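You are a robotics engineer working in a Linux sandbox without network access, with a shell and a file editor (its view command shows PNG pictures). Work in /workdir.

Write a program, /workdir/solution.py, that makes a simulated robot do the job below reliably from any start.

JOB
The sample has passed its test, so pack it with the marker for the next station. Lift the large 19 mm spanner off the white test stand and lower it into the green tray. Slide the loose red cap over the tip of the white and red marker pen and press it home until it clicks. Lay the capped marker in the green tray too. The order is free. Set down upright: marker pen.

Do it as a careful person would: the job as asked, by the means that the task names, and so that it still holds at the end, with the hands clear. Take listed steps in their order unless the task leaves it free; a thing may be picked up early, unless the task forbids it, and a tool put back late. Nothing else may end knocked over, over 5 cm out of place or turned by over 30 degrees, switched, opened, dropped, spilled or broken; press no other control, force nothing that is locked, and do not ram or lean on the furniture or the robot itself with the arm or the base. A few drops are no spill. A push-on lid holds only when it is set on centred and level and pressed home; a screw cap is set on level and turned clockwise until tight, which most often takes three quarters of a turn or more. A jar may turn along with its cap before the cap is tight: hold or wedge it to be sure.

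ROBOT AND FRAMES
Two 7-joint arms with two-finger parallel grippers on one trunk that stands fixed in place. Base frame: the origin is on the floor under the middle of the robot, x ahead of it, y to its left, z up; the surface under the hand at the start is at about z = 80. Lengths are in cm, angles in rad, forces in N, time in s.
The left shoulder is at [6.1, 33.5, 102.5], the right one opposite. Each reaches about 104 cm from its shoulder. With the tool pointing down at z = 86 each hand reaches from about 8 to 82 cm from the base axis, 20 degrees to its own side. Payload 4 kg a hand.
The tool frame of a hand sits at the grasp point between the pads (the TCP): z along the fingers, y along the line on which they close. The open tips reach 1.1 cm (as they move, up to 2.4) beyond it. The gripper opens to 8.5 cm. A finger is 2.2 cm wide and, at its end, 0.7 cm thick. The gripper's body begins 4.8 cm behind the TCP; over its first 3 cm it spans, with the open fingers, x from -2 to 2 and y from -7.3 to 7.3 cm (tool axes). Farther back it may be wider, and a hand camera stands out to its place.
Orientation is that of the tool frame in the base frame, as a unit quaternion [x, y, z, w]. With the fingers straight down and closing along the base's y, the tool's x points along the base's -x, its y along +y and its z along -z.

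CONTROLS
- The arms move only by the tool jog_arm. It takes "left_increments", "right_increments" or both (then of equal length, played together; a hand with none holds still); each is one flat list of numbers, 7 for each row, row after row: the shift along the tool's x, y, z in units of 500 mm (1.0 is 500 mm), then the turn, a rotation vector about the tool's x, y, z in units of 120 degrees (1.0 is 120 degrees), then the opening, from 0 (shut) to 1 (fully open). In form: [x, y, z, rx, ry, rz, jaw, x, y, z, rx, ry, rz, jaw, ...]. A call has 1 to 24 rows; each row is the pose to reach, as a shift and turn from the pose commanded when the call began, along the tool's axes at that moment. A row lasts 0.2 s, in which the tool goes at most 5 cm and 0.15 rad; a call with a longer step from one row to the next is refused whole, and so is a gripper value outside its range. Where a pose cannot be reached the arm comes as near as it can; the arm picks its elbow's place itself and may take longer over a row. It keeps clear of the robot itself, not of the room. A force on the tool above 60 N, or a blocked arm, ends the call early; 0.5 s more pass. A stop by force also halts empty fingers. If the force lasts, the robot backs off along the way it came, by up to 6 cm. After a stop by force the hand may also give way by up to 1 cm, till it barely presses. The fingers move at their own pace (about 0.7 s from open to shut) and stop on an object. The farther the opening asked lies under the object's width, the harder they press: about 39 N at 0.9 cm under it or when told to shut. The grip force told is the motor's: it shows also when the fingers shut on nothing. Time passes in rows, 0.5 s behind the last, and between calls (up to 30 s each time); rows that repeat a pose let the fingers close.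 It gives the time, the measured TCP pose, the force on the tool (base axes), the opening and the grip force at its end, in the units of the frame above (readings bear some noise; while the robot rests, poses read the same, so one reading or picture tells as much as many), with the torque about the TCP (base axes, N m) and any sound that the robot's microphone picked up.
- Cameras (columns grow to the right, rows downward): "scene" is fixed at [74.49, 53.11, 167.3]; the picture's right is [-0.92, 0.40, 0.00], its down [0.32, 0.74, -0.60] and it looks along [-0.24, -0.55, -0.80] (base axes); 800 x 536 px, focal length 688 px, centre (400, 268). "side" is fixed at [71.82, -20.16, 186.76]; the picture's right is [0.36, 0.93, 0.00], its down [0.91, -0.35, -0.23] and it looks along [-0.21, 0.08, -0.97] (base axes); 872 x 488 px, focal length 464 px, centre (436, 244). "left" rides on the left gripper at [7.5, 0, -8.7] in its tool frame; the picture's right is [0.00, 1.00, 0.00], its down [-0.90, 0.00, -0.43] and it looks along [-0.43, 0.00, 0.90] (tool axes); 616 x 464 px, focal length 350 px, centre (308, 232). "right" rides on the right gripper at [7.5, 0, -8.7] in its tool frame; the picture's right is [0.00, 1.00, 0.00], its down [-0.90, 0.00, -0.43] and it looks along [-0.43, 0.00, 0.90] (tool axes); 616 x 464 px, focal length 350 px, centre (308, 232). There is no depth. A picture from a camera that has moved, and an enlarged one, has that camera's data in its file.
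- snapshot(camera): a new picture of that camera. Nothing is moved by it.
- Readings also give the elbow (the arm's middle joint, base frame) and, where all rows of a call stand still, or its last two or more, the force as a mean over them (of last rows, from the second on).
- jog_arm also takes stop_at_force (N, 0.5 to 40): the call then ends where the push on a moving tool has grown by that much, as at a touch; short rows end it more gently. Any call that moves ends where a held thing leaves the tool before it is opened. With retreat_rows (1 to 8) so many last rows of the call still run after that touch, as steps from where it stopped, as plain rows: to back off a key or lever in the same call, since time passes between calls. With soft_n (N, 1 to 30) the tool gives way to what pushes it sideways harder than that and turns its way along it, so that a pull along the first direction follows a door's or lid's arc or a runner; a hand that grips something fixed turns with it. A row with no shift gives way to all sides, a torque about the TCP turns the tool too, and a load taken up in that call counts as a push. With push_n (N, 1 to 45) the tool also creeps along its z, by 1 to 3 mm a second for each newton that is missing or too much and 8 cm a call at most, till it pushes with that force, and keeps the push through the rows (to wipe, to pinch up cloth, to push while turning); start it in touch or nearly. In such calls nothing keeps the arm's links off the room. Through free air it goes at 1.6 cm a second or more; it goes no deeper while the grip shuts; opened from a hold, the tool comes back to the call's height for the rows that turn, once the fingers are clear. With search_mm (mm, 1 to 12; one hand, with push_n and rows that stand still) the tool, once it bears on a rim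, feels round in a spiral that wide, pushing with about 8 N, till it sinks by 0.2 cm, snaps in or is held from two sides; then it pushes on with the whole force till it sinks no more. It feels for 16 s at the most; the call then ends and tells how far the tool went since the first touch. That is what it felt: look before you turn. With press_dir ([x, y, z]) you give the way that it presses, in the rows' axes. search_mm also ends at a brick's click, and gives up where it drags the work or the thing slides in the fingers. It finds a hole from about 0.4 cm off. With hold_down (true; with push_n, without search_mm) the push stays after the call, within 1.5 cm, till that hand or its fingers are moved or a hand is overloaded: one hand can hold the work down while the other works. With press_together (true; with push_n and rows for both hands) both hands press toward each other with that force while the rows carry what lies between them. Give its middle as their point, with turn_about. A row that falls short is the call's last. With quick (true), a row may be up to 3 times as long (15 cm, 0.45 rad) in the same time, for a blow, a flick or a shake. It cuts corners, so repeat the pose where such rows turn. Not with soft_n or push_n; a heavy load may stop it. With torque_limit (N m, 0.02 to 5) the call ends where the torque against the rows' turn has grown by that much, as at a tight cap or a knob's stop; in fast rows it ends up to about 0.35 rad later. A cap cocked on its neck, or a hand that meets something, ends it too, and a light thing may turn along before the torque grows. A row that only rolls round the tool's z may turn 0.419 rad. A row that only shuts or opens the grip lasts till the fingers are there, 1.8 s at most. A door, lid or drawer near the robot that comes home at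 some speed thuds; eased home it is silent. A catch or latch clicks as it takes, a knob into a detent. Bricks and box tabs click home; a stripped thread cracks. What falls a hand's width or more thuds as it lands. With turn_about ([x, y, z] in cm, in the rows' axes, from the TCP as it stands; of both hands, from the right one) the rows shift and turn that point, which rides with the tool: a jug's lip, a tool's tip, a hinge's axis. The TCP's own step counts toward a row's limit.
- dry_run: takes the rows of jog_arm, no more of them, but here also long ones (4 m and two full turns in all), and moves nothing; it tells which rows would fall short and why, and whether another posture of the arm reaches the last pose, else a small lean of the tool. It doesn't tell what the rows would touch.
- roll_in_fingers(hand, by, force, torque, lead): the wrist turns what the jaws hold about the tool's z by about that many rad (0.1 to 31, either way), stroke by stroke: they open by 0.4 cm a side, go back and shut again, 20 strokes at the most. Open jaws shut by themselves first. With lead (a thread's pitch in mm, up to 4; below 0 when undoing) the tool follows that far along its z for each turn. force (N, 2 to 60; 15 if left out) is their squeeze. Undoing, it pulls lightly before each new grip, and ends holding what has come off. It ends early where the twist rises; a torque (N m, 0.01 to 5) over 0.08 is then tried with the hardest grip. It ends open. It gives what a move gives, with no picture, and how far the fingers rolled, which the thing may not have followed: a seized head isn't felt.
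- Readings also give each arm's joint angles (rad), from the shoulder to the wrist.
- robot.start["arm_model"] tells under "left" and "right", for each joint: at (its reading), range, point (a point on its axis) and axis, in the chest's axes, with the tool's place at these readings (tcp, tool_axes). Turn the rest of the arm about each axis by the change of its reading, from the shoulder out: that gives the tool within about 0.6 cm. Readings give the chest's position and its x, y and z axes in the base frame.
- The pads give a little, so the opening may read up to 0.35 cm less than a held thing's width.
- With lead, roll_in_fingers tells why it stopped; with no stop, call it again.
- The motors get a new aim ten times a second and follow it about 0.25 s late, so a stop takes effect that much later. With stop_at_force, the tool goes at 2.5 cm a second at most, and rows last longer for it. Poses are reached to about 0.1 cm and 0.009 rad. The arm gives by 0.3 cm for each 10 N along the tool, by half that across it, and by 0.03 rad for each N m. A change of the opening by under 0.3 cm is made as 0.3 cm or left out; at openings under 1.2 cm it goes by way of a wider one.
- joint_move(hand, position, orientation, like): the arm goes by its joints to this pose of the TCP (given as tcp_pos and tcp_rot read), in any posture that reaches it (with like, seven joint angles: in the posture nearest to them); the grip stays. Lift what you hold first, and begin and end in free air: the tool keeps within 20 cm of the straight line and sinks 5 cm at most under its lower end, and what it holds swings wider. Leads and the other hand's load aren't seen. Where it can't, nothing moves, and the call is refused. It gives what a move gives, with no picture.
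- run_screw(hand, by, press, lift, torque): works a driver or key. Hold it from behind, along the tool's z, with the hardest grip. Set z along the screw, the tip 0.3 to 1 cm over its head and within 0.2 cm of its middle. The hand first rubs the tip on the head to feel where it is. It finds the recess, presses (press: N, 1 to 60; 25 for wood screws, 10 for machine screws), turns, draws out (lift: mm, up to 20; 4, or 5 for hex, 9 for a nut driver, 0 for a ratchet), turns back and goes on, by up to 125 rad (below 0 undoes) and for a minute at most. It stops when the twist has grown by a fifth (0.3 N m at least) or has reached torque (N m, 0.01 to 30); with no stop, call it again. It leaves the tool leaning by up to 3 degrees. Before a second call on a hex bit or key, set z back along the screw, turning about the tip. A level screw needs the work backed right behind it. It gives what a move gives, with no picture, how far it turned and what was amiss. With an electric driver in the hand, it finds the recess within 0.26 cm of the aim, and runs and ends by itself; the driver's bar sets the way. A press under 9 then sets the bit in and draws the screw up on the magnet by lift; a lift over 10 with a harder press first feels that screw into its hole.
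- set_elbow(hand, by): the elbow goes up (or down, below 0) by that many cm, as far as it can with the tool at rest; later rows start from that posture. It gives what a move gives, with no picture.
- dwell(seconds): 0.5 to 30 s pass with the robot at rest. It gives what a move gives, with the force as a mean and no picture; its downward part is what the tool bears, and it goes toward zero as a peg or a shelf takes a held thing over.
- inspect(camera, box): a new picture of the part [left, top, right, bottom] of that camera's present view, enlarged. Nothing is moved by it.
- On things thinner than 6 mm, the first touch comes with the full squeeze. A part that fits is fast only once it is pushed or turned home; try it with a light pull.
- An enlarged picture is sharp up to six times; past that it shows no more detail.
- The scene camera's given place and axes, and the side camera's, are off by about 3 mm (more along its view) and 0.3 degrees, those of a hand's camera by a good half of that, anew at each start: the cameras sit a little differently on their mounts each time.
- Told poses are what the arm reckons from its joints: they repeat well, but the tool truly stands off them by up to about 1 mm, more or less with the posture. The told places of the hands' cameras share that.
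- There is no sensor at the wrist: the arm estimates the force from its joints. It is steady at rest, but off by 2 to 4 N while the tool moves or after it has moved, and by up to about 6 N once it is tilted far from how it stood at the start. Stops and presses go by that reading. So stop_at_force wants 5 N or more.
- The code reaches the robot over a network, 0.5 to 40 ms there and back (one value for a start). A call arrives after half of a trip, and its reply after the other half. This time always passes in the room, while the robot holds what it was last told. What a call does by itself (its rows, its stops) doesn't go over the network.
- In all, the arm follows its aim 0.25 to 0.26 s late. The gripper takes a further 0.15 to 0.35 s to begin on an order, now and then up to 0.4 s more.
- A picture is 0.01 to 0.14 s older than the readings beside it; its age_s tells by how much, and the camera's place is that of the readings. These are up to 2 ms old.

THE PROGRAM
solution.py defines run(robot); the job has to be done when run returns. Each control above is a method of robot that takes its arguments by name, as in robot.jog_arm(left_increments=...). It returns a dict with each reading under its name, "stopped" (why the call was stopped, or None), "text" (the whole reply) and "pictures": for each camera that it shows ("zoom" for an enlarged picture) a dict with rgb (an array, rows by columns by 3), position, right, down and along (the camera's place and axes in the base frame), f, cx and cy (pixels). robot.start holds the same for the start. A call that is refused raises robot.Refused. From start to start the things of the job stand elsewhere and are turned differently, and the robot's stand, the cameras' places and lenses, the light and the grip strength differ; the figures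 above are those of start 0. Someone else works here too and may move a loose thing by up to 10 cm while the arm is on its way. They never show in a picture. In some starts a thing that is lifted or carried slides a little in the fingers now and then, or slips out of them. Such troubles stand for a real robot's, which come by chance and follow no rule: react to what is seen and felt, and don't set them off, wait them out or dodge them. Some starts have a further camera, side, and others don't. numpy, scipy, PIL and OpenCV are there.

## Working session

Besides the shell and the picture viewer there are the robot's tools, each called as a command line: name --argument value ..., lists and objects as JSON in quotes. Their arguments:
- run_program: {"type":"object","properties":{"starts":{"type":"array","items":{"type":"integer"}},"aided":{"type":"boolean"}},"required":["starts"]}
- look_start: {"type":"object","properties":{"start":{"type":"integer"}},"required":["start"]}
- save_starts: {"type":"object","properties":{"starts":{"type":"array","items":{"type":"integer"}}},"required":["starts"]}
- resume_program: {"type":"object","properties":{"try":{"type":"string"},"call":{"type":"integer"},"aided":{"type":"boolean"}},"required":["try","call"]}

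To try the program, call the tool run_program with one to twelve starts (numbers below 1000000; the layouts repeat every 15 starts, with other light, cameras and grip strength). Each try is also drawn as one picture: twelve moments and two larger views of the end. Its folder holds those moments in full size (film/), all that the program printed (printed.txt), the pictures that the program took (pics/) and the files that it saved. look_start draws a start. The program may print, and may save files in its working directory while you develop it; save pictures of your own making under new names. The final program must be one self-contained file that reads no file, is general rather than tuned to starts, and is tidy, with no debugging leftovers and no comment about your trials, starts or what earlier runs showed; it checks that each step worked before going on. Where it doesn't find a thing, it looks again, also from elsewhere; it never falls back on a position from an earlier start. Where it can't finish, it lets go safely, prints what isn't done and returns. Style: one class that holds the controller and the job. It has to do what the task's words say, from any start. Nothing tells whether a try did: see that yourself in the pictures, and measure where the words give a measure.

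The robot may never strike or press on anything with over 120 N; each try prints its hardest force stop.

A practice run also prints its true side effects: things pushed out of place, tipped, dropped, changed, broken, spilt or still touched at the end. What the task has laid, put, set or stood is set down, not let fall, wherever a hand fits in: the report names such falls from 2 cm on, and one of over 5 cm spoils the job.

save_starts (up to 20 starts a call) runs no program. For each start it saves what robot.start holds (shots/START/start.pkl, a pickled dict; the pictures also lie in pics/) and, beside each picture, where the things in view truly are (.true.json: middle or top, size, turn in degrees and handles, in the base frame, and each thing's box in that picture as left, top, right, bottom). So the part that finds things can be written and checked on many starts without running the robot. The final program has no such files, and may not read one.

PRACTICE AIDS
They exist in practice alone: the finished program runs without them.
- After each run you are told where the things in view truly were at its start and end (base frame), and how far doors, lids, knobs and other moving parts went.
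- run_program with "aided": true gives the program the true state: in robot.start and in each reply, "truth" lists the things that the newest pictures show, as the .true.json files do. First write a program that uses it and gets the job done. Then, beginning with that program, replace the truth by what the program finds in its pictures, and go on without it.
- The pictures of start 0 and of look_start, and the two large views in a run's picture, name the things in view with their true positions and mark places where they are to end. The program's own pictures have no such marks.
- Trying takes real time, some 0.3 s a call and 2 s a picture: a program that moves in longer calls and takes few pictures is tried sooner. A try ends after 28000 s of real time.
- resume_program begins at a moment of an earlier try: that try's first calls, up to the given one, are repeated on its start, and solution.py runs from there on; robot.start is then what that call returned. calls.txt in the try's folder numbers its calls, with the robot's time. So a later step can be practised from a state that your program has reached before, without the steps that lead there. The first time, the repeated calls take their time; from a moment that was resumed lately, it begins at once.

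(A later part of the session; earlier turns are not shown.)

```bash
                        self.make_way(OTHER[hand], point)
                    if self.watch(hand, point, (38, 46, 56)) and self.look_for(name):
                        return
        for posts in (POSTS[:1], POSTS[1:]):
            if self.search(name, self.sweep(posts)):
                return
        raise RuntimeError(f"the {name} is nowhere to be seen")

    def find_mouth(self, hand):
        """Look along the lying cap to tell its open end from its closed one."""
        cap = self.rests["cap"]
        heading = np.degrees(np.arctan2(cap[1, 0], cap[0, 0]))
        sides = heading + np.add.outer((0, 180), (0, -15, 15, -30, 30)).ravel()
        if not self.watch(hand, cap[:3, 3], (22, 28, 36, 46), (45, 55), sides):
            raise RuntimeError("the cap's ends can't be seen")
        pictures = self.look(cap[:3, 3], 6, [hand])
        if not self.look_for("cap", pictures):
            raise RuntimeError("the cap isn't where it was")
        cap = self.rests["cap"]
        if not stands(cap):
            if (pictures[0]["position"] - cap[:3, 3]) @ cap[:3, 0] > 0:
                cap = cap @ turned(Z, 180)
            self.rests["cap"] = cap if hollowness(cap, pictures[0]) > 0.25 else cap @ turned(Z, 180)

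    def slid(self, hand, pictures, up_to=np.inf):
        """The pose that the held thing has slid to between the pads, or None if it isn't seen."""
        name, guess = self.held[hand], self.held_pose(hand)
        fits = np.array([fit(name, guess, pictures, (size, 0.1, 0.6 * size, 0, 8 * size, 0.4), size / 2, up_to)
                         for size in (0.25, 0.7, 1.4)])
        scores = match(name, fits, pictures, 0.1, up_to)
        return fits[np.argmax(scores > 0.9 * scores.max())] if scores.max() > 0.7 * SEEN[name] else None

    def note_grip(self, hand, thing):
        """Note the held thing's pose, brought into the plane midway between the pads."""
        grip = inv(self.tool(hand)) @ thing
        grip[:3, :3] = pose(turn=swing(grip[:3, 0], unit(grip[:3, 0] * (1, 0, 1))))[:3, :3] @ grip[:3, :3]
        grip[1, 3] = 0
        if self.held[hand] in ROUND:
            grip[:3, 1], grip[:3, 2] = Y, np.cross(grip[:3, 0], Y)
        self.grip[hand] = grip

    def look_in_hand(self, hand, pictures=None):
        """Measure the held thing's pose anew. Returns whether it is seen."""
        thing = self.slid(hand, pictures or [self.snapshot(hand)])
        if thing is not None:
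            self.note_grip(hand, thing)
        return thing is not None

    def survey(self):
        """Find the things of the job and map what else stands on the bench."""
        pictures = [self.first_pictures[hand] for hand in SIDE] + self.sweep(POSTS[:1])
        for name in ("tray", "cap", "marker", "spanner"):
            if not self.search(name, pictures):
                self.attempt(self.find, name)
        spanner = self.rests.get("spanner")
        if spanner is not None and spanner[2, 3] > PLATE_TOP:
            self.pad = np.append(spanner[:2, 3] + BALANCE * spanner[:2, 0], PAD_TOP)
        self.map_bench(pictures + [self.snapshot(name) for name in self.first_pictures if name not in SIDE])

    def map_bench(self, pictures):
        """Carve away all the space through which the bare bench or the tray is seen."""
        cells = level_grid(1.0, BENCH)[:, :, 0]
        small = np.vstack(self.loose_balls("spanner") or [(55, 0, BENCH)])[:, :2]
        off = cdist(cells.reshape(-1, 3)[:, :2], small).min(axis=1).reshape(cells.shape[:2])
        self.bare = off < 5
        for _ in range(2):
            masks = [bare_pixels(picture, cells[ndimage.binary_erosion(self.bare)]) for picture in pictures]
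            self.bare = seen_through(pictures, masks, cells) | (off < 2.5)
        self.front = cells[np.argmax(self.bare.sum(axis=1) > 15), 0, 0]
        if "tray" in self.rests:
            masks = [mask | tray_pixels(picture, self.rests["tray"]) for picture, mask in zip(pictures, masks)]
        voxels = level_grid(1.0, BENCH + np.arange(CLUTTER) + 0.5)
        filled = np.cumprod(~seen_through(pictures, masks, voxels), axis=2).astype(bool)
        filled[~filled[:, :, 2] | (off < 2.5) | (cells[..., 0] < self.front + 2)] = False
        filled[self.tray_depth(cells) > -2] = False
        if self.pad is not None:
            by_spanner = (abs(carried(inv(self.rests["spanner"]), cells)[..., :2]) < (17, 8)).all(axis=-1)
            filled[by_spanner, int(PLATE_TOP - BENCH - 1):] = False
        self.bare = ndimage.binary_closing(self.bare, iterations=2) & ~filled[:, :, 0]
        self.bare |= (self.tray_depth(cells) > -2) & (cells[..., 0] >= self.front)
        self.field = ndimage.distance_transform_edt(~np.pad(filled, ((0, 0), (0, 0), (0, 15)))) - 0.5

    def open_bench(self):
        """A map of how far each place on the bench is from its edge and from anything on it."""
        cells = level_grid(1.0, BENCH)[:, :, 0]
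        free = self.bare & (self.tray_depth(cells) < -1)
        for balls in self.loose_balls():
            free &= (cdist(cells.reshape(-1, 3)[:, :2], balls[:, :2]).min(axis=1) > 1.5).reshape(free.shape)
        return cells, ndimage.distance_transform_edt(free)

    # ---- Picking up and setting down ----

    def grasps(self, name):
        """Tool poses from which the resting thing can be gripped, and what speaks against each."""
        thing = self.rests[name]
        down = turned(X, 180)
        if stands(thing):
            heading, lean = np.array(list(product(range(0, 360, 15), range(-45, 46, 5)))).T
            tools = thing @ pose((ROUND[name][-1][1] - 1.3, 0, 0)) @ turned(Y, 90) @ turned(Z, heading)
            return backed(tools @ turned(Y, lean) @ down, 1.1), ((lean - 15) / 16) ** 2
        stations, best_station, best_lean, heading_costs = LYING_GRASPS[name]
        station, flipped, lean, roll = np.array(list(product(
            stations, (0, 1), range(-45, 46, 5), range(-32, 33, 8)))).T
        tools = (thing @ pose(np.outer(station, X)) @ turned(X, roll) @ turned(Y, lean)
                 @ turned(Z, 180 * flipped) @ down)
        # The tips go as far past the thing's axis as the ground below allows.
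        headroom = np.minimum(tools[:, 2, 3] - self.ground(tools[:, :3, 3]), 1.7) - 0.1
        tilt = abs(tools[:, 2, :3])
        past = np.minimum((headroom - 1.1 * tilt[:, 0] - 1.6 * tilt[:, 1]) / tilt[:, 2], 1.2)
        bite = past + 0.55 * np.tan(np.radians(abs(lean)))
        costs = (((station - best_station) / 3) ** 2 + ((lean - best_lean) / 22) ** 2 + (roll / 16) ** 2
                 + (np.maximum(0.6 - bite, 0) / 0.3) ** 2 + np.take(heading_costs, flipped.astype(int)))
        return tools @ pose(np.outer(past - finger_tip(1.7), Z)), costs

    def close_in(self, hand, name, grasp):
        """Follow the thing with the camera down to just over it. Returns the grasp, or None if it moved."""
        for standoff in (STANDOFF, 4.5):
            if standoff < STANDOFF:
                self.opening[hand] = 4.0
                self.move(hand, backed(grasp, standoff))
            before = self.rests[name]
            if not self.look_for(name, self.look(before[:3, 3], 20, [hand])):
                return None
            distance, angle = gap_between(before, self.rests[name])
            if distance > 1.2 or angle > 8:
                return None
            grasp = self.rests[name] @ inv(before) @ grasp
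        return grasp

    def pick(self, hand, name, limit=25):
        """Lift a thing. Returns False if this hand has no good way to grip it."""
        if self.held[hand] and not self.put(hand, False):
            raise RuntimeError(f"the {hand} hand isn't free")
        for _ in range(5):
            self.find(name)
            self.make_way(OTHER[hand], self.rests[name][:3, 3])
            if name == "cap" and hand == "left" and not stands(self.rests[name]):
                self.find_mouth(hand)
            tools, costs = self.grasps(name)
            self.opening[hand] = 6.5
            index = self.approach(hand, tools, backed(tools, STANDOFF), costs, limit, opening=4.0, target=name)
            if index is None:
                return False
            grasp = self.close_in(hand, name, tools[index])
            if grasp is not None:
                break
            self.move(hand, backed(tools[index], STANDOFF))
        else:
            raise RuntimeError(f"the {name} isn't found at rest")
        thing = self.rests.pop(name)
        self.lost[name] = thing[:3, 3]
        self.set_down.discard(name)
        self.failed.append(grasp)
        self.move(hand, backed(grasp, 4.5))
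        rest = self.feel(hand, grasp)
        if rest > 0.7:
            raise RuntimeError(f"the fingers met something on their way to the {name}")
        self.move(hand, backed(grasp, rest + 0.15 * (rest > 0)))
        self.set_opening(hand, 0.0)
        if not 1.0 < self.now[hand + "_width"] < 2.3:
            self.set_opening(hand, 4.0)
            raise RuntimeError(f"the {hand} hand didn't get hold of the {name}")
        self.failed.pop()
        self.held[hand] = name
        self.note_grip(hand, thing)
        self.move(hand, raised(self.tool(hand), 2.5), 0.6)
        return True

    def let_go(self, hand, way=6):
        self.held[hand] = None
        self.set_opening(hand, 4.0)
        self.move(hand, backed(self.tool(hand), way))

    def bench_spots(self, hand):
        """Poses for the held thing on the open bench within reach of both hands, with costs."""
        name = self.held[hand]
        cells, free = self.open_bench()
        places = cells[::2, ::2][free[::2, ::2] > 2.5]
        along_fingers = -self.grip[hand][2, 0]
        if name in ("cap", "pen") and along_fingers > (0.8 if name == "cap" else 0.3):
            rest = pose((0, 0, -ROUND[name][0][0])) @ turned(Y, -90)
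        else:
            rest = pose((0, 0, LYING[name])) @ self.tool_up(hand)
        spots = (pose(places)[:, None] @ turned(Z, np.arange(0, 360, 15)) @ rest).reshape(-1, 4, 4)
        under = carried(spots, thing_balls(name)[:, :3])[..., :2] - AREA[0]
        room = ndimage.map_coordinates(free, np.moveaxis(under, -1, 0), order=1).min(axis=1)
        far = [np.maximum(norm((spots[:, :3, 3] - shoulder)[:, :2], axis=1) - 63, 0) / 4
               for shoulder in self.shoulder.values()]
        return spots, np.maximum(6 - room, 0) ** 2 / 8 + BARRED * (room < 1) + np.square(far).sum(axis=0)

    def tool_up(self, hand):
        """The roll about the lying thing's axis that keeps the hand that holds it on top."""
        return turned(X, 180 * (self.grip[hand][2, 2] > 0))

    def near(self, name, points, distance):
        """By how much each set of points comes nearer than that to a thing, seen from above."""
        if name not in self.rests:
            return 0
        balls = moved(self.rests[name], thing_balls(name))
        gaps = norm(points[..., None, :2] - balls[:, :2], axis=-1) - balls[:, 3]
        return np.maximum(distance - gaps.min(axis=(-2, -1)), 0)

    def tray_spots(self, hand):
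        """Poses in the tray, with costs: the pen upright in a corner, the spanner across it."""
        floor = raised(self.rests["tray"], TRAY_FLOOR)
        if self.held[hand] == "pen":
            corners = np.array(list(product((-1, 1), (-1, 1), [0]))) * (TRAY - 3.8)
            spots = floor @ pose(corners)[:, None] @ turned(Z, np.arange(0, 360, 15)) @ turned(Y, -90)
            spots = raised(spots.reshape(-1, 4, 4), -ROUND["pen"][0][0])
            overhang = np.maximum(self.front + 2 - spots[:, 0, 3], 0)
            aside = (spots[:, 1, 3] - floor[1, 3]) / 30
            return spots, 1 - aside + 2 * overhang + self.near("spanner", spots[:, None, :3, 3], 4) ** 2
        spots = floor @ turned(Z, np.arange(0, 360, 2)) @ pose((-0.2, 0, LYING["spanner"]))
        points = carried(spots, OUTLINES["spanner"][0])
        room = self.tray_depth(points).min(axis=1)
        return spots, 6 * (room.max() - room) + BARRED * (room < 0.8) + self.near("pen", points, 5) ** 2

    def put(self, hand, in_tray, limit=25):
        """Set the held thing down. Returns False if this hand can't reach a good place for it."""
        name, mate = self.held[hand], OTHER[hand]
        hover = TRAY[2] + 2.5 if in_tray else 3.5
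        for looks in range(4):
            if in_tray:
                self.find("tray")
            before = self.tool(hand)
            spots, costs = self.tray_spots(hand) if in_tray else self.bench_spots(hand)
            tools = spots @ inv(self.grip[hand])
            index = self.approach(hand, tools, raised(tools, hover), costs + 1 + tools[:, 2, 2], limit + looks)
            if index is None:
                return False
            if looks and gap_between(before, self.tool(hand))[0] < 2.5:
                break
            if in_tray and not self.held[mate]:
                self.watch(mate, self.rests["tray"][:3, 3] + 4 * Z)
            pictures = self.look(self.held_pose(hand)[:3, 3], 26 if in_tray else 17)
            if name != "cap":
                self.look_in_hand(hand, pictures)
            if in_tray:
                self.look_for("tray", pictures)
        # Fingers that reach past the thing touch down before it does.
        balls = moved(tools[index], self.balls(hand))
        goal = raised(tools[index], BENCH + in_tray * TRAY_FLOOR - (balls[:, 2] - balls[:, 3]).min())
        if self.feel(hand, raised(goal, 1.5)) > 0.3 or self.feel(hand, raised(goal, -2), 0.15) > 3.2:
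            self.failed.append(tools[index])
            self.move(hand, raised(goal, hover))
            raise RuntimeError(f"the {name} met something on its way down")
        if not stands(spots[index]):
            self.move(hand, raised(self.tool(hand), 0.2))
        self.rests[name] = spots[index]
        self.set_down.add(name)
        self.let_go(hand, STANDOFF if in_tray else 6)
        if in_tray:
            self.look_for(name)
        return True

    def fetch(self, hand, name):
        """Get a thing into a hand; the other hand brings it nearer if need be."""
        mate = OTHER[hand]
        if self.held[hand] == name or self.held[mate] != name and self.pick(hand, name):
            return
        brought = (self.held[mate] == name or self.pick(mate, name)) and self.put(mate, False)
        if not (brought and self.pick(hand, name)):
            raise RuntimeError(f"the {name} is out of reach")

    # ---- Capping ----

    def meeting(self):
        """A pose for the marker low over the open bench, and the cap's roll about it."""
        cells, free = self.open_bench()
        worth = np.minimum(free, 11) - 0.15 * norm(cells[..., :2] - (55, 0), axis=-1)
        places = []
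        for _ in range(4):
            best = np.unravel_index(worth.argmax(), worth.shape)
            places.append((cells[best], worth[best]))
            worth[norm(cells - cells[best], axis=-1) < 5] = -BARRED
        rolls = turned(X, np.arange(0, 360, 15))
        marker_tool, cap_tool = inv(self.grip["right"]), pose((CAP_HOME, 0, 0)) @ inv(self.grip["left"])
        # Cameras at right angles see the joint best, and the hands must not meet.
        right = moved(marker_tool, hand_balls(4.0))
        lefts = [moved(tool, hand_balls(1.8)) for tool in rolls @ cap_tool]
        gaps = np.array([(cdist(right[:, :3], left[:, :3]) - right[:, 3:] - left[:, 3]).min() for left in lefts])
        pairs = 6 * rolls[:, 1, 1] ** 2 + 3 * np.maximum(2 - gaps, 0) ** 2
        steps = np.arange(len(rolls))
        options = []
        for (place, worth), height, heading, rise in product(places, (5, 7, 10, 14), range(30, 151, 30),
                                                             (0, 20, 35, 50)):
            markers = pose(place + height * Z) @ turned(Z, heading) @ turned(Y, -rise) @ pose(-3 * X) @ rolls
            costs = {}
            for hand, tools in (("right", markers @ marker_tool), ("left", markers @ cap_tool)):
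                crossed = np.maximum(18 - SIDE[hand] * (backed(tools, HAND)[:, 1, 3] - place[1]), 0) / 8
                costs[hand] = (self.strain(hand, tools) + (1 + tools[:, 2, 2]) ** 2 + crossed ** 2
                               + 3 * self.crowding(hand, tools, alone=True) ** 2 + self.misgiving(tools))
            total = costs["right"][:, None] + costs["left"][(steps[:, None] + steps) % len(rolls)] + pairs
            roll, apart = np.unravel_index(total.argmin(), total.shape)
            fall = height + 6 * np.sin(np.radians(rise))
            options.append((total.min() + fall / 6 - worth / 3, markers[roll], rolls[apart]))
        return min(options, key=lambda option: option[0])[1:]

    def cap_goal(self, roll, along):
        """The left tool's pose that puts the cap on the marker's axis, so far along it."""
        return self.held_pose("right") @ roll @ pose((along, 0, 0)) @ inv(self.grip["left"])

    def cap_on_marker(self):
        """The cap's pose in the marker's frame."""
        return inv(self.held_pose("right")) @ self.held_pose("left")

    def sight_joint(self):
        """Let each hand's camera measure, against its own part, how the other part sits in its pads."""
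        span = {"left": CAP_FRONT, "right": np.inf}
        for hand in ("right", "left"):
            mate, pictures = OTHER[hand], [self.snapshot(hand)]
            own, other = self.held_pose(hand), self.held_pose(mate)
            found = fit(self.held[hand], own, pictures, (0.4, 0.2, 0, 0, 0, 0), 0.25, span[hand])
            along, aside, _ = (inv(own) @ found)[:3, 3]
            seen = self.slid(mate, pictures, span[mate])
            if seen is None:
                return False
            seen = pose(-aside * own[:3, 1]) @ seen
            if hand == "right":
                self.note_grip(hand, own @ pose(along * X))
            else:
                seen = seen @ pose((inv(seen) @ other)[0, 3] * X)
            self.note_grip(mate, seen)
        return True

    def align(self, roll):
        """Bring the cap's mouth just before the nib, on the marker's axis. Returns whether it is there."""
        for gap in (2.2, 1.3, 1.3, 1.3, 1.3, 1.3):
            self.move("left", self.cap_goal(roll, CAP_AT_NIB + gap))
            if self.sight_joint():
                cap = self.cap_on_marker()
                offset = norm((cap[:3, 3] + ROUND["cap"][0][0] * cap[:3, 0])[1:])
                if gap < 2 and offset < 0.15 and norm(cap[1:3, 0]) < np.radians(3):
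                    self.move("left", self.cap_goal(roll, CAP_AT_NIB + 0.5))
                    return True
        return False

    def cap_marker(self):
        marker, roll = self.meeting()
        self.make_way("left", marker[:3, 3] - 8 * Y)
        self.failed.append(marker @ inv(self.grip["right"]))
        self.go("right", self.failed[-1])
        self.look_in_hand("right")
        self.go("left", self.cap_goal(roll, CAP_AT_NIB + 4))
        self.clicked = False
        for tries in range(4):
            if not self.align(roll) and tries < 2:
                continue
            self.feel("left", self.cap_goal(roll, CAP_HOME - 0.3), 0.25)
            push = dict(push_n=18 + 4 * tries, press_dir=(-self.grip["left"][:3, 0]).tolist())
            short = self.cap_on_marker()[0, 3] - CAP_HOME
            if short < 1:
                self.jog("left", [self.tool("left")] * 10, **push)
            elif tries and short < 2.5:
                self.jog("left", [self.tool("left")] * 10, search_mm=3, **push)
            if self.clicked:
                break
            self.move("left", self.cap_goal(roll, CAP_AT_NIB + 3))
            self.look_in_hand("right")
        else:
            self.put("left", False)
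            raise RuntimeError("the cap doesn't click home")
        self.capped = True
        self.held["left"] = "pen"
        self.grip["left"] = self.grip["left"] @ pose((-CAP_HOME, 0, 0))
        self.let_go("right")
        self.look_in_hand("left")
        self.park("right")

    # ---- The job ----

    def packed(self, name):
        if name not in self.set_down or name not in self.rests:
            return False
        thing = self.rests[name]
        points = carried(thing, thing_balls(name)[:, :3])
        settled = stands(thing) if name == "pen" else points[:, 2].max() < BENCH + 2.5
        return settled and self.tray_depth(points).min() > -0.3

    def pack_pen(self):
        if not self.capped:
            self.fetch("left", "cap")
            self.fetch("right", "marker")
            self.fetch("left", "cap")
            if all(self.held.values()):
                self.cap_marker()
        if self.capped:
            self.fetch("left", "pen")
            if not (self.put("left", True) or self.put("left", False)):
                raise RuntimeError("there is no place for the marker")

    def pack_spanner(self):
        if "spanner" not in self.held.values():
            self.find("spanner")
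            on_stand = self.rests["spanner"][2, 3] > PLATE_TOP
            if not (self.pick("left", "spanner", 5 if on_stand else 25) or self.pick("right", "spanner")
                    or self.pick("left", "spanner")):
                raise RuntimeError("the spanner is out of reach")
        hand = "left" if self.held["left"] == "spanner" else "right"
        if not (self.put(hand, True, 25 if hand == "left" else 6) or self.put(hand, False)):
            raise RuntimeError("there is no place for the spanner")

    def check_tray(self):
        """See where the tray, the pen and the spanner are now."""
        self.find("tray")
        self.park("right")
        middle = self.rests["tray"][:3, 3] + 4 * Z
        if not self.held["left"]:
            self.watch("left", middle, (42, 52))
        pictures = self.look(middle, 22)
        for name in ("tray", "pen", "spanner"):
            if name in self.rests and not self.look_for(name, pictures):
                self.find(name)

    def attempt(self, step, *arguments):
        """Do a step; if it fails, tell why and draw the empty hands back."""
        try:
            step(*arguments)
        except (RuntimeError, self.robot.Refused) as trouble:
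            print(f"Setback: {trouble}.")
            if step != self.draw_back:
                self.attempt(self.draw_back)

    def draw_back(self):
        for hand in SIDE:
            if not self.held[hand] and self.tool(hand)[2, 3] < BENCH + 8:
                self.move(hand, backed(self.tool(hand), 6))

    def empty_hands(self):
        for hand in SIDE:
            for _ in range(3):
                if self.held[hand]:
                    self.attempt(self.put, hand, False)

    def work(self):
        self.survey()
        for _ in range(3):
            for name, step in (("pen", self.pack_pen), ("spanner", self.pack_spanner)):
                for _ in range(6):
                    if not self.packed(name):
                        self.attempt(step)
                self.empty_hands()
            self.attempt(self.check_tray)
            if self.packed("pen") and self.packed("spanner"):
                break
        for hand in SIDE:
            self.attempt(self.park, hand)
        undone = [text for text, done in (("the cap is not on the marker", self.capped),
                                          ("the marker does not stand in the tray", self.packed("pen")),
                                          ("the spanner does not lie in the tray", self.packed("spanner")))
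                  if not done]
        print("Not done: " + "; ".join(undone) + "." if undone else "Done.")


def run(robot):
    Packer(robot).work()
E
python3 - <<'E'
a=open('/workdir/src/a_head.py').read()
def sub(s,old,new):
    assert s.count(old)==1,(s.count(old),old); return s.replace(old,new)
a=sub(a,'''UPPER_ARM, FOREARM, HAND = 42.1, 31.4, 31.0
''','''UPPER_ARM, FOREARM, HAND = 42.1, 31.4, 31.0
BARRED = 1000                                       # the cost of what can't be done
STANDOFF = 12                                       # from how far a hand closes in on a thing
# Lookouts for the left camera (mirrored for the right one): its place and what it looks at.
POSTS = [((58, 14, BENCH + 44), (68, 16)), ((60, 42, BENCH + 40), (70, 48)),
         ((52, 5, BENCH + 34), (58, 0)), ((48, 8, BENCH + 38), (58, -25))]
''')
a=sub(a,'''TRAY = np.array''','''# How lying things are gripped: the places along them, the best place, the best lean in
# degrees, and the costs of having the camera toward +x and toward -x.
LYING_GRASPS = {"marker": (np.arange(-2, 1.6, 0.5), 0.5, 0, (0, 1)), "cap": ([0.3, 0.6], 0.6, 35, (3, 0)),
                "pen": (np.arange(1, 6), 5, 35, (0, 0.5)), "spanner": (np.arange(-7, 6, 0.5), 0, 0, (0, 0))}
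TRAY = np.array''')
open('/workdir/src/a_head.py','w').write(a)
h=open('/workdir/src/hooks.py').read()
i=h.index("_wrap('best_grasp'"); j=h.index("_wrap('pick'")
h=h[:i]+'''_wrap('close_in', lambda s, r, hand, name, g: f"{hand} {name} " + ('None' if r is None else 'tool %s z %s in thing %s crowd %.2f' % (_show(r), np.round(r[:3, 2], 2), np.round((inv(s.rests[name]) @ r)[:3, 3], 2), s.crowding(hand, r[None], 4.0, name, True)[0])))
_wrap('find_mouth', lambda s, r, hand: f"{_show(s.rests['cap'])} true {_TRUE.get('marker cap')}")
_hol = hollowness
def hollowness(c, p):
    r = _hol(c, p); _log('   hollow %.2f' % r, np.round(carried(inv(c), p['position'][None])[0])); return r
'''+h[j:]
h=h.replace("f\"{np.round(s.cap_place(), 2)}\"","f\"{r} {np.round(s.cap_on_marker()[:3, 3], 2)} tilt {np.round(np.degrees(s.cap_on_marker()[1:3, 0]), 1)} L {_show(s.grip['left'])} R {_show(s.grip['right'])} {_scores()}\"")
h=h.replace("def match(name, poses, pictures, slack=0.1):\n    r = _match(name, poses, pictures, slack)","def match(name, poses, pictures, *a):\n    r = _match(name, poses, pictures, *a)")
h=h.replace("'left joints allow', 'right joints allow'","'left joints allow', 'right joints allow', 'stops so far'")
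h=h.replace("reply['text'][:200].replace('\\n', ' | '))","__import__('re').sub(r'row [\\d, ]+ \\(', '(', reply['text'])[:130].replace('\\n', ' | '))")
open('/workdir/src/hooks.py','w').write(h)
E
dev/build.sh dev
```

```text
1293 solution.py
```

```bash
cd /workdir; ls; ls runs | tail -20; cat dev/build.sh; cat src/hooks.py; wc -l src/*.py
```

```text
__pycache__
dev
pics
runs
shots
solution.py
src
src_v1
start0
008_start1
008_start2
008_start3
008_start4
008_start5
009_start0
009_start1
009_start11
009_start13
009_start4
009_start7
010_start0
011_start0
012_start0
013_start1
013_start2
013_start3
013_start4
013_start5
013_start6
#!/bin/sh
cd /workdir
cat src/a_head.py src/b_job.py > solution.py
[ "$1" = dev ] && cat src/hooks.py $2 >> solution.py
python3 -m py_compile solution.py && wc -l solution.py


# ---------------- development hooks ----------------
import time as _time, traceback as _tb, pickle as _pickle
_LOG = open('log.txt', 'w')
def _log(*a):
    print(*a, file=_LOG, flush=True)
def _show(T):
    return '(%.2f %.2f %.2f h%.1f e%.1f)' % (*T[:3, 3], np.degrees(np.arctan2(T[1, 0], T[0, 0])), np.degrees(np.arcsin(np.clip(T[2, 0], -1, 1))))
_TRUE = {}; _NAMES = {'marker': 'marker pen', 'pen': 'marker pen', 'cap': 'marker cap', 'spanner': 'spanner', 'tray': 'pass tray'}
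class _Spy:
    def __init__(s, robot): s.r = robot; s.start = robot.start; s.Refused = robot.Refused; s.n = 0; s.t = 0; s.pics = 0
    def __getattr__(s, name):
        def call(**kw):
            s.n += 1
            try: reply = getattr(s.r, name)(**kw)
            except s.r.Refused as e: _log('   REFUSED', name, e); raise
            s.t = reply.get('time_s', s.t)
            if name in ('snapshot', 'inspect'):
                s.pics += 1
                for t in reply.get('truth') or []:
                    if 'centre' in t: _TRUE[t['name']] = (t['centre'], t.get('yaw'), t.get('tilt'), s.n)
            extra = [l for l in reply['text'].split('\n') if l and not l.startswith(('left_', 'right_', 'chest', 'time_s', 'left joints allow', 'right joints allow', 'stops so far'))]
            opts = {k: v for k, v in kw.items() if 'increments' not in k}
            if name == 'jog_arm' and (extra or opts):
                h = 'left' if 'left_increments' in kw else 'right'
                _log('   #%d jog' % s.n, h, list(opts), reply[h + '_tcp_pos'], 'F', reply[h + '_contact_force'], 'w', reply[h + '_width'], ' | '.join(extra).replace('the force on the tool changed by as much as was asked','touch').split('; the commanded')[0][:170])
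            if name == 'dry_run' and 'short' in reply['text']: _log('   #%d dry' % s.n, __import__('re').sub(r'row [\d, ]+ \(', '(', reply['text'])[:130].replace('\n', ' | '))
            return reply
        return call
def _wrap(name, after):
    plain = getattr(Packer, name)
    def wrapped(self, *a, **k):
        t0 = _time.process_time()
        result = plain(self, *a, **k)
        _log('#%d %.0fs %s' % (self.robot.n, self.robot.t, name), after(self, result, *a, **k), 'cpu %.1f' % (_time.process_time() - t0))
        return result
    setattr(Packer, name, wrapped)
_LAST = []
_match = match
def match(name, poses, pictures, *a):
    r = _match(name, poses, pictures, *a)
    if len(poses) in (1, 3): _LAST.extend(np.round(r, 2).tolist())
    return r
def _scores():
    r = list(_LAST)[-4:]; _LAST.clear(); return r
_wrap('search', lambda s, r, name, pics, *a: f"{name} {_show(s.rests[name]) if r else 'NOT SEEN'} {_scores()} n{len(pics)} true {_TRUE.get(_NAMES[name])}")
_wrap('look_in_hand', lambda s, r, hand, *a: f"{hand} {r} grip {_show(s.grip[hand])} at {_show(s.held_pose(hand))} {_scores()} true {_TRUE.get(_NAMES[s.held[hand]])}")
_wrap('close_in', lambda s, r, hand, name, g: f"{hand} {name} " + ('None' if r is None else 'tool %s z %s in thing %s crowd %.2f' % (_show(r), np.round(r[:3, 2], 2), np.round((inv(s.rests[name]) @ r)[:3, 3], 2), s.crowding(hand, r[None], 4.0, name, True)[0])))
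_wrap('find_mouth', lambda s, r, hand: f"{_show(s.rests['cap'])} true {_TRUE.get('marker cap')}")
_hol = hollowness
def hollowness(c, p):
    r = _hol(c, p); _log('   hollow %.2f' % r, np.round(carried(inv(c), p['position'][None])[0])); return r
_wrap('pick', lambda s, r, hand, name, *a: f"{hand} {name} {r} " + (f"grip {_show(s.grip[hand])} w {s.now[hand + '_width']}" if r else ''))
_wrap('put', lambda s, r, hand, tray, *a: f"{hand} tray={tray} {r} " + ' '.join(f'{k}{_show(v)}' for k, v in s.rests.items()))
_wrap('meeting', lambda s, r: f"{_show(r[0])} right z {np.round((r[0] @ inv(s.grip['right']))[:3, 2], 2)} left z {np.round((r[0] @ r[1] @ inv(s.grip['left']))[:3, 2], 2)}")
_wrap('sight_joint', lambda s, r: f"{r} {np.round(s.cap_on_marker()[:3, 3], 2)} tilt {np.round(np.degrees(s.cap_on_marker()[1:3, 0]), 1)} L {_show(s.grip['left'])} R {_show(s.grip['right'])} {_scores()}")
_wrap('cap_marker', lambda s, r: '')
_wrap('survey', lambda s, r: (_pickle.dump({k: v for k, v in s.__dict__.items() if k in ('bare', 'field', 'pad', 'rests')}, open('map.pkl', 'wb')), f'pad {s.pad}')[1])
_print = print
def print(*a, **k):
    _print(*a, **k)
    if 'file' not in k: _print('>>', *a, file=_LOG, flush=True)
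def run(robot):
    spy = _Spy(robot)
    try: Packer(spy).work()
    except Exception: print(_tb.format_exc()[-1200:])
    print('calls', spy.n, 'pictures', spy.pics, 'time', spy.t)
  367 src/a_head.py
  858 src/b_job.py
   68 src/hooks.py
    7 src/x_cap.py
 1300 total
```

```bash
cd /workdir; cat src/a_head.py
```

```text
"""Cap the marker and pack it, with the spanner, into the green tray.

Lengths are in cm. A pose is a 4 x 4 matrix. A thing's x axis is its long one: toward
the marker's tip, the cap's closed end or the spanner's open jaw. The capped marker is
called the pen.
"""
from itertools import product

import cv2
import numpy as np
from numpy.linalg import inv, norm
from scipy import fft, ndimage
from scipy.spatial.distance import cdist
from scipy.spatial.transform import Rotation

X, Y, Z = np.eye(3)
BENCH = 80.0
AREA = np.array([[30.0, -65.0], [100.0, 75.0]])     # the part of the room that is searched
CLUTTER = 11                                        # how tall unknown things are taken to be
MARGIN = 1.5                                        # room that is kept round a moving hand
SIDE = {"left": 1, "right": -1}
OTHER = {"left": "right", "right": "left"}
OPEN = 8.5
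UPPER_ARM, FOREARM, HAND = 42.1, 31.4, 31.0
BARRED = 1000                                       # the cost of what can't be done
STANDOFF = 12                                       # from how far a hand closes in on a thing
# Lookouts for the left camera (mirrored for the right one): its place and what it looks at.
POSTS = [((58, 14, BENCH + 44), (68, 16)), ((60, 42, BENCH + 40), (70, 48)),
         ((52, 5, BENCH + 34), (58, 0)), ((48, 8, BENCH + 38), (58, -25))]

RED, GREEN, PLAIN = range(3)                        # what an outline encloses
# Round things as cylinders along x: from, to, radius, colour.
BARREL = [(-5.9, -5.1, 0.9, RED), (-5.1, 2.8, 0.9, PLAIN)]
ROUND = {
    "marker": BARREL + [(2.8, 4.9, 0.65, PLAIN), (4.9, 5.9, 0.2, RED)],
    "pen": BARREL + [(2.9, 7.3, 0.9, RED)],
    "cap": [(-2.2, 2.2, 0.9, RED)],
}
CAP_AT_NIB, CAP_HOME = 8.1, 5.1                     # places of the cap along the marker
CAP_FRONT = -0.6                                    # up to here the cap sticks out of the fingers
LYING = {"marker": 0.9, "pen": 0.9, "cap": 0.9, "spanner": 0.5}     # height of the long axis
# How lying things are gripped: the places along them, the best place, the best lean in
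# degrees, and the costs of having the camera toward +x and toward -x.
LYING_GRASPS = {"marker": (np.arange(-2, 1.6, 0.5), 0.5, 0, (0, 1)), "cap": ([0.3, 0.6], 0.6, 35, (3, 0)),
                "pen": (np.arange(1, 6), 5, 35, (0, 0.5)), "spanner": (np.arange(-7, 6, 0.5), 0, 0, (0, 0))}
TRAY = np.array([13.5, 10.0, 6.0])                  # half length, half width, height
TRAY_WALL, TRAY_FLOOR = 0.3, 0.4
PLATE_TOP, PAD_TOP, PAD_RADIUS = 83.8, 85.15, 3.05  # the test stand's plate and its rubber pad
# The test stand's measuring head and post, as balls, from the top of the pad.
STAND = np.array([(0, -1.6, 11, 1.6), (0, -1.9, 13, 1.9), (4.2, -1.3, 18.5, 3.8), (4.2, -1, 13, 2.5),
                  (8, 0, 13.5, 2.5), (12, 1.5, 13.5, 2.5), *((16, 2.8, z, 3) for z in range(7, 30, 4))])
BALANCE = 0.8                                       # where the spanner's weight bears on the pad
SEEN = {"marker": 0.14, "pen": 0.17, "cap": 0.27, "spanner": 0.15, "tray": 0.14}    # least match


def unit(v):
    return v / np.maximum(norm(v, axis=-1, keepdims=True), 1e-9)


def pose(place=(0, 0, 0), turn=(0, 0, 0)):
    """The pose (or poses) of a place and a rotation vector."""
    rotation = Rotation.from_rotvec(turn).as_matrix()
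    result = np.zeros(np.broadcast_shapes(np.shape(place)[:-1], rotation.shape[:-2]) + (4, 4))
    result[..., :3, :3], result[..., :3, 3], result[..., 3, 3] = rotation, place, 1
    return result


def turned(axis, degrees):
    return pose(turn=np.multiply.outer(np.radians(degrees), axis))


def carried(poses, points):
    """Points given in the frame of each pose, in the frame that the poses are given in."""
    return points @ np.swapaxes(poses[..., :3, :3], -1, -2) + poses[..., None, :3, 3]


def moved(change, balls):
    return np.column_stack([carried(change, balls[:, :3]), balls[:, 3]])


def raised(poses, height):
    return pose((0, 0, height)) @ poses


def backed(tools, distance):
    return tools @ pose((0, 0, -distance))


def gap_between(a, b):
    """The distance and the angle in degrees between poses."""
    change = inv(a) @ b
    cosine = (np.trace(change, axis1=-2, axis2=-1) - 2) / 2
    return norm(change[..., :3, 3], axis=-1), np.degrees(np.arccos(np.clip(cosine, -1, 1)))


def swing(start, end):
    """The shortest turn from one direction to another, as a rotation vector."""
    axis = np.cross(start, end)
    return unit(axis) * np.arctan2(norm(axis), start @ end)


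def stands(thing):
    return thing[2, 0] > 0.8


def hand_balls(opening):
    """The gripper, its camera and the wrist as balls (x, y, z, radius) in the tool's frame."""
    tip, half = finger_tip(opening), opening / 2
    finger = [(x, half + 0.35, tip - z, 0.45) for x in (-0.65, 0.65) for z in (0.45, 1.8, 3.2)]
    finger += [(0, half + 1.2, tip - 4.8, 1.4), (0, 3.2 + 0.6 * half, tip - 6.6, 1.4),
               (0, 4.8 + 0.25 * half, -6.5, 1.5), (0, 3.4, -8.5, 2.0), (6, 2.2, -15.5, 3.0)]
    body = [(0, 0, -8.5, 3.6), (0, 0, -12, 3.9), (-4.2, 0, -9.2, 2.0), (-4.2, 0, -11.5, 2.0),
            (8, 0, -10, 2.4), *((0, 0, -z, 4.7) for z in range(16, 35, 4))]
    return np.vstack([finger, np.multiply(finger, (1, -1, 1, 1)), body])


def finger_tip(opening):
    return 2.4 - 1.3 * (opening / OPEN) ** 2


def thing_balls(name):
    if name == "spanner":
        return np.array([(*point[:2], 0, 0.35) for point in OUTLINES[name][0][::2]])
    start, end = ROUND[name][0][0], ROUND[name][-1][1]
    return np.array([(x, 0, 0, 0.9) for x in np.linspace(start + 0.9, end - 0.9, 7)])


def project(picture, points):
    """Pixel places of points; not a number behind the camera."""
    local = (points - picture["position"]) @ picture["axes"]
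    scale = picture["f"] / np.where(local[..., 2:] > 1, local[..., 2:], np.nan)
    return local[..., :2] * scale + (picture["cx"] - 0.5, picture["cy"] - 0.5)


def sample(image, pixels):
    """The image's values at a 2-D array of pixel places; not a number outside it."""
    pixels = np.nan_to_num(pixels, nan=-9).astype(np.float32)
    return cv2.remap(image, pixels, None, cv2.INTER_LINEAR, borderValue=(np.nan,) * 4)


def outline(name):
    """Points, tangents, colours and part numbers along a thing's edges.

    The edges run anticlockwise round what they enclose, as seen from the thing's +z.
    Of the rims of a round thing, only the half on that side is given.
    """
    def arc(centre, first, second, start, end, count):
        angles = np.radians(np.linspace(start, end, count + 1))[:, None]
        return centre + first * np.cos(angles) + second * np.sin(angles)

    parts = []
    for start, end, radius, colour in ROUND.get(name, ()):
        edge = np.linspace((start, -radius, 0), (end, -radius, 0), 5 + int(2 * (end - start)))
        sides = [edge, edge[::-1] * (1, -1, 1)]
        rim = 0.94 * radius
        rims = [arc(s * X, rim * Z, way * rim * Y, -70, 70, 2 + int(7 * radius))
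                for s, way in ((start, -1), (end, 1)) if colour == RED]
        groups = [[stroke] for stroke in sides + rims] if rims and end - start > 2 else [sides + rims]
        parts += [(colour, strokes) for strokes in groups]
    if name == "spanner":
        shaft = np.linspace((-10, 0.57, 0.2), (8, 0.8, 0.2), 21)
        half = [shaft[:11], shaft[10:], arc(np.array([10.75, 0, 0.3]), 1.9 * X, 1.9 * Y, 50, 160, 10)]
        ring = [arc(np.array([-11.45, 0, 0.5]), 1.25 * X, 1.25 * Y, a, a + 90, 5) for a in range(45, 360, 90)]
        root = arc(np.array([11.15, 0, 0.3]), X, Y, 125, 235, 7)
        parts = [(PLAIN, [stroke]) for stroke in (*half, *(h * (1, -1, 1) for h in half), *ring, root)]
    if name == "tray":
        corners = np.array([(1, 1), (-1, 1), (-1, -1), (1, -1)]) * TRAY[:2]
        parts = [(GREEN, [np.linspace((*corners[i - 1], z), (*corners[i], z), 13) for z in (0, TRAY[2])])
                 for i in range(4)]
    rows = [((a + b) / 2, unit(b - a), colour, number)
            for number, (colour, strokes) in enumerate(parts)
            for stroke in strokes for a, b in zip(stroke, stroke[1:])]
    return [np.array(column) for column in zip(*rows)]


OUTLINES = {name: outline(name) for name in (*LYING, "tray")}


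def prepared(picture):
    """A picture with its layers: redness, greenness and the doubled direction of its edges."""
    r, g, b = cv2.split(cv2.GaussianBlur(picture["rgb"].astype(np.float32), (0, 0), 0.7))
    shades = cv2.merge([np.log(r + g + b + 60), np.log((g + 20) / (r + 20))])
    shades -= cv2.GaussianBlur(shades, (0, 0), 2.5)
    slope = np.gradient(shades, axis=1) + 1j * np.gradient(shades, axis=0)
    power = (abs(slope) ** 2).sum(axis=-1).astype(np.float32)
    edges = (slope ** 2).sum(axis=-1) / (power / 2 + cv2.GaussianBlur(power, (0, 0), 2.5) + 0.015 ** 2)
    layers = np.dstack([np.clip(3.5 * (r - np.maximum(g, b)) / (r + 40) - 0.1, 0, 1),
                        np.clip(8 * (g - np.maximum(r, b)) / (g + 30) - 0.5, 0, 1),
                        edges.real, edges.imag]).astype(np.float32)
    axes = np.column_stack([picture[key] for key in ("right", "down", "along")])
    return dict(picture, layers={0: layers}, axes=axes)


def blurred(picture, pixels):
    """The picture's layers blurred by about so many pixels, and the blur that was used."""
    blur = 2.0 ** np.clip(np.round(np.log2(pixels)), 0, 5)
    if blur not in picture["layers"]:
        picture["layers"][blur] = cv2.GaussianBlur(picture["layers"][0], (0, 0), blur)
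    return picture["layers"][blur], blur


def evidence(name, poses, picture, slack):
    """How well each outline point, at each pose, lies on an edge of its kind (up to 1)."""
    points, tangents, colours, _ = OUTLINES[name]
    if name in ROUND:
        eye = carried(inv(poses), picture["position"][None])[:, 0]
        poses = poses @ pose(turn=np.outer(np.arctan2(-eye[:, 1], eye[:, 2]), X))
        # An end that faces the camera is bounded by the far half of its rim.
        first, last = ROUND[name][0][0], ROUND[name][-1][1]
        facing = np.isclose(points[:, 0], np.clip(eye[:, :1], first, last))
        mirror = np.where(facing[..., None], (1, 1, -1), 1)
        points, tangents = points * mirror, tangents * mirror
    pixels = project(picture, carried(poses, points))
    along = unit(project(picture, carried(poses, points + 0.1 * tangents)) - pixels)
    distance = np.median(norm(poses[:, :3, 3] - picture["position"], axis=1))
    layers, blur = blurred(picture, slack * picture["f"] / distance)
    across = along[..., ::-1] * (-1, 1)
    step = sample(layers, pixels - 1.5 * blur * across) - sample(layers, pixels + 1.5 * blur * across)
    edge = sample(layers, pixels)[..., 2:] @ (1, -1j) * (across @ (1, 1j)) ** 2
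    return np.choose(colours, (step[..., RED], step[..., GREEN], edge.real * blur ** 0.3))


def pooled(views):
    """The mean over the views that show a point, counting for less where they are few."""
    return np.nansum(views, axis=0) / (np.isfinite(views).sum(axis=0) + 0.5)


def combined(parts):
    """One score from those of a thing's parts, which is high only where all are seen."""
    return np.exp(np.mean([np.log(np.maximum(part, 0) + 0.03) for part in parts], axis=0)) - 0.03


def match(name, poses, pictures, slack=0.1, up_to=np.inf):
    """How well the pictures show the thing, up to a place along its x, at each pose."""
    fits = pooled([evidence(name, poses, picture, slack) for picture in pictures])
    points, _, _, parts = OUTLINES[name]
    used = points[:, 0] < up_to
    return combined([fits[:, used & (parts == part)].mean(axis=1) for part in np.unique(parts[used])])


def fit(name, guess, pictures, spread, slack=0.4, up_to=np.inf):
    """The pose near the guess that matches best; spread is per axis, in cm and degrees."""
    random = np.random.default_rng(0)
    spread = np.array(spread) * np.repeat((1, np.pi / 180), 3)
    mean, cover = np.zeros(6), np.eye(6)
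    for step in np.geomspace(slack, 0.05, 14):
        draws = np.clip(random.multivariate_normal(mean, cover, 160), -4, 4)
        scores = match(name, guess @ pose(*np.hsplit(draws * spread, 2)), pictures, step, up_to)
        best = draws[np.argsort(0.0005 * (draws ** 2).sum(axis=1) - scores)[:20]]
        cover = 0.3 * cover + 0.7 * (best - mean).T @ (best - mean) / len(best)
        mean = best.mean(axis=0)
    return guess @ pose(*np.hsplit(mean * spread, 2))


def level_grid(cell, height, area=AREA):
    axes = [np.arange(low, high, cell) for low, high in area.T]
    return np.stack(np.meshgrid(*axes, height, indexing="ij"), axis=-1)


def patches(pictures, colour, height, area):
    """Where the patches of a colour would be if they were at that height."""
    places = []
    for picture in pictures:
        mask = (picture["layers"][0][..., colour] > 0.5).astype(np.uint8)
        _, _, stats, centres = cv2.connectedComponentsWithStats(mask)
        for count, centre in zip(stats[1:, cv2.CC_STAT_AREA], centres[1:]):
            ray = picture["axes"] @ (*(centre + 0.5 - (picture["cx"], picture["cy"])), picture["f"])
            size = (height - picture["position"][2]) / ray[2]
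            place = picture["position"] + size * ray
            sized = 0.15 < count * size ** 2 < 30 if colour == RED else count * size ** 2 > 60
            if (size > 0 and sized and (np.clip(place[:2], *area) == place[:2]).all()
                    and all(norm(place - known) > 0.4 for known in places)):
                places.append(place)
    return places


def spanner_guesses(pictures, height, area, cell=0.4):
    """The level poses at that height where the edges of all pictures best form a spanner."""
    grid = level_grid(cell, height, area)[:, :, 0]
    views = []
    for picture in pictures:
        pixels = project(picture, grid)
        layers, _ = blurred(picture, 0.15 * picture["f"] / max(picture["position"][2] - height, 5))
        edges = sample(layers, pixels)[..., 2:] @ (1, 1j)
        normal = np.sqrt(edges).conj()
        slope = [(normal * (np.gradient(pixels, axis=i) @ (1, 1j))).real for i in (0, 1)]
        views.append(abs(edges) * np.exp(2j * np.arctan2(slope[1], slope[0])))
    size = [fft.next_fast_len(n) for n in grid.shape[:2]]
    spectrum = fft.fft2(pooled(views).astype(np.complex64), size)
    points, tangents, _, parts = OUTLINES["spanner"]
    headings = np.arange(0, 360, 3)
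    scores = []
    for spin in np.exp(1j * np.radians(headings)):
        places = np.round(points @ (1, 1j, 0) * spin / cell)
        stencils = np.zeros((parts.max() + 1, *size), np.complex64)
        np.add.at(stencils, (parts, places.real.astype(int), places.imag.astype(int)),
                  -(tangents @ (1, 1j, 0) * spin) ** 2 / np.bincount(parts)[parts])
        scores.append(combined(fft.ifft2(spectrum * fft.fft2(stencils).conj()).real))
    scores = np.array(scores)[:, :len(grid), :grid.shape[1]]
    best = scores.max(axis=0)
    peaks = np.argwhere(best == ndimage.maximum_filter(best, 9))
    peaks = peaks[np.argsort(-best[tuple(peaks.T)])[:6]]
    return [pose(grid[i, j]) @ turned(Z, headings[scores[:, i, j].argmax()]) for i, j in peaks]


def guesses(name, pictures, area):
    """Poses in the area at which the pictures may show the thing."""
    if name == "spanner":
        return [guess for height in (0.8, 2.5, 4.2, 5.9)
                for guess in spanner_guesses(pictures, BENCH + height, area)]
    if name == "tray":
        return [pose((*place[:2], BENCH)) @ turned(Z, heading) for heading in range(0, 180, 15)
                for place in patches(pictures, GREEN, BENCH + TRAY[2] / 2, area)]
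    found = []
    headings = turned(Z, np.arange(0, 360, 15 if name == "cap" else 5))
    for start, end, _, colour in ROUND[name]:
        if colour == RED:
            middle = pose((-(start + end) / 2, 0, 0))
            for height in (1.0, 2.8, 4.6):
                for place in patches(pictures, RED, BENCH + height, area):
                    found.extend(pose(place) @ headings @ middle)
            for place in patches(pictures, RED, BENCH + (start + end) / 2 - ROUND[name][0][0], area):
                found.append(pose(place) @ turned(Y, -90) @ middle)
    return found


def hollowness(cap, picture):
    """How much darker the middle of the cap's end at -x is than its rim (0 for the closed end)."""
    radii = np.array([0.15, 0.3, 0.45, 0.8])[:, None, None]
    rings = radii * turned(X, np.arange(0, 360, 15))[:, :3, 2] + ROUND["cap"][0][0] * X
    red = sample(picture["rgb"][..., 0].astype(np.float32), project(picture, carried(cap, rings)))
    return 1 - np.percentile(red[:3], 25) / np.median(red[3])


def tray_pixels(picture, tray):
    """Which pixels show the tray."""
    corners = np.array(list(product((-1, 1), (-1, 1), (0, 1)))) * (TRAY + 0.5)
    pixels = project(picture, carried(tray, corners))
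    hull = np.zeros(picture["rgb"].shape[:2], np.uint8)
    if np.isfinite(pixels).all():
        cv2.fillConvexPoly(hull, cv2.convexHull(pixels.astype(np.int32)), 1)
    return (hull > 0) & (picture["layers"][0][..., GREEN] > 0.5)


def bare_pixels(picture, seeds):
    """Which pixels show the bare bench: those joined to the seeds by an even, like colour."""
    shades = np.log(cv2.GaussianBlur(picture["rgb"].astype(np.float32), (0, 0), 1.2) + 20)
    pixels = project(picture, seeds[None])
    seen = np.isfinite(sample(shades, pixels)[0, :, 0])
    if seen.sum() < 30:
        return np.zeros(shades.shape[:2], bool)
    at = tuple(np.round(pixels[0, seen]).astype(int).T[::-1])
    shades -= np.median(shades[at], axis=0)
    light = shades.mean(axis=-1)
    slope = np.hypot(*np.gradient(light - cv2.GaussianBlur(light, (0, 0), 4)))
    like = (norm(shades - light[..., None], axis=-1) < 0.06) & (light > -0.7) & (slope < 0.008)
    labels, _ = ndimage.label(ndimage.binary_opening(like, iterations=2))
    seeded = np.bincount(labels[at], minlength=labels.max() + 1) >= 0.08 * seen.sum()
    return ndimage.binary_dilation(seeded[labels] & (labels > 0), iterations=2)


def seen_through(pictures, masks, points):
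    """Whether at least two of the pictures have their mask behind each point of a grid."""
    rows = points.reshape(len(points), -1, 3)
    votes = sum(sample(mask.astype(np.float32), project(picture, rows)) > 0.5
                for picture, mask in zip(pictures, masks))
    return votes.reshape(points.shape[:-1]) >= 2
```

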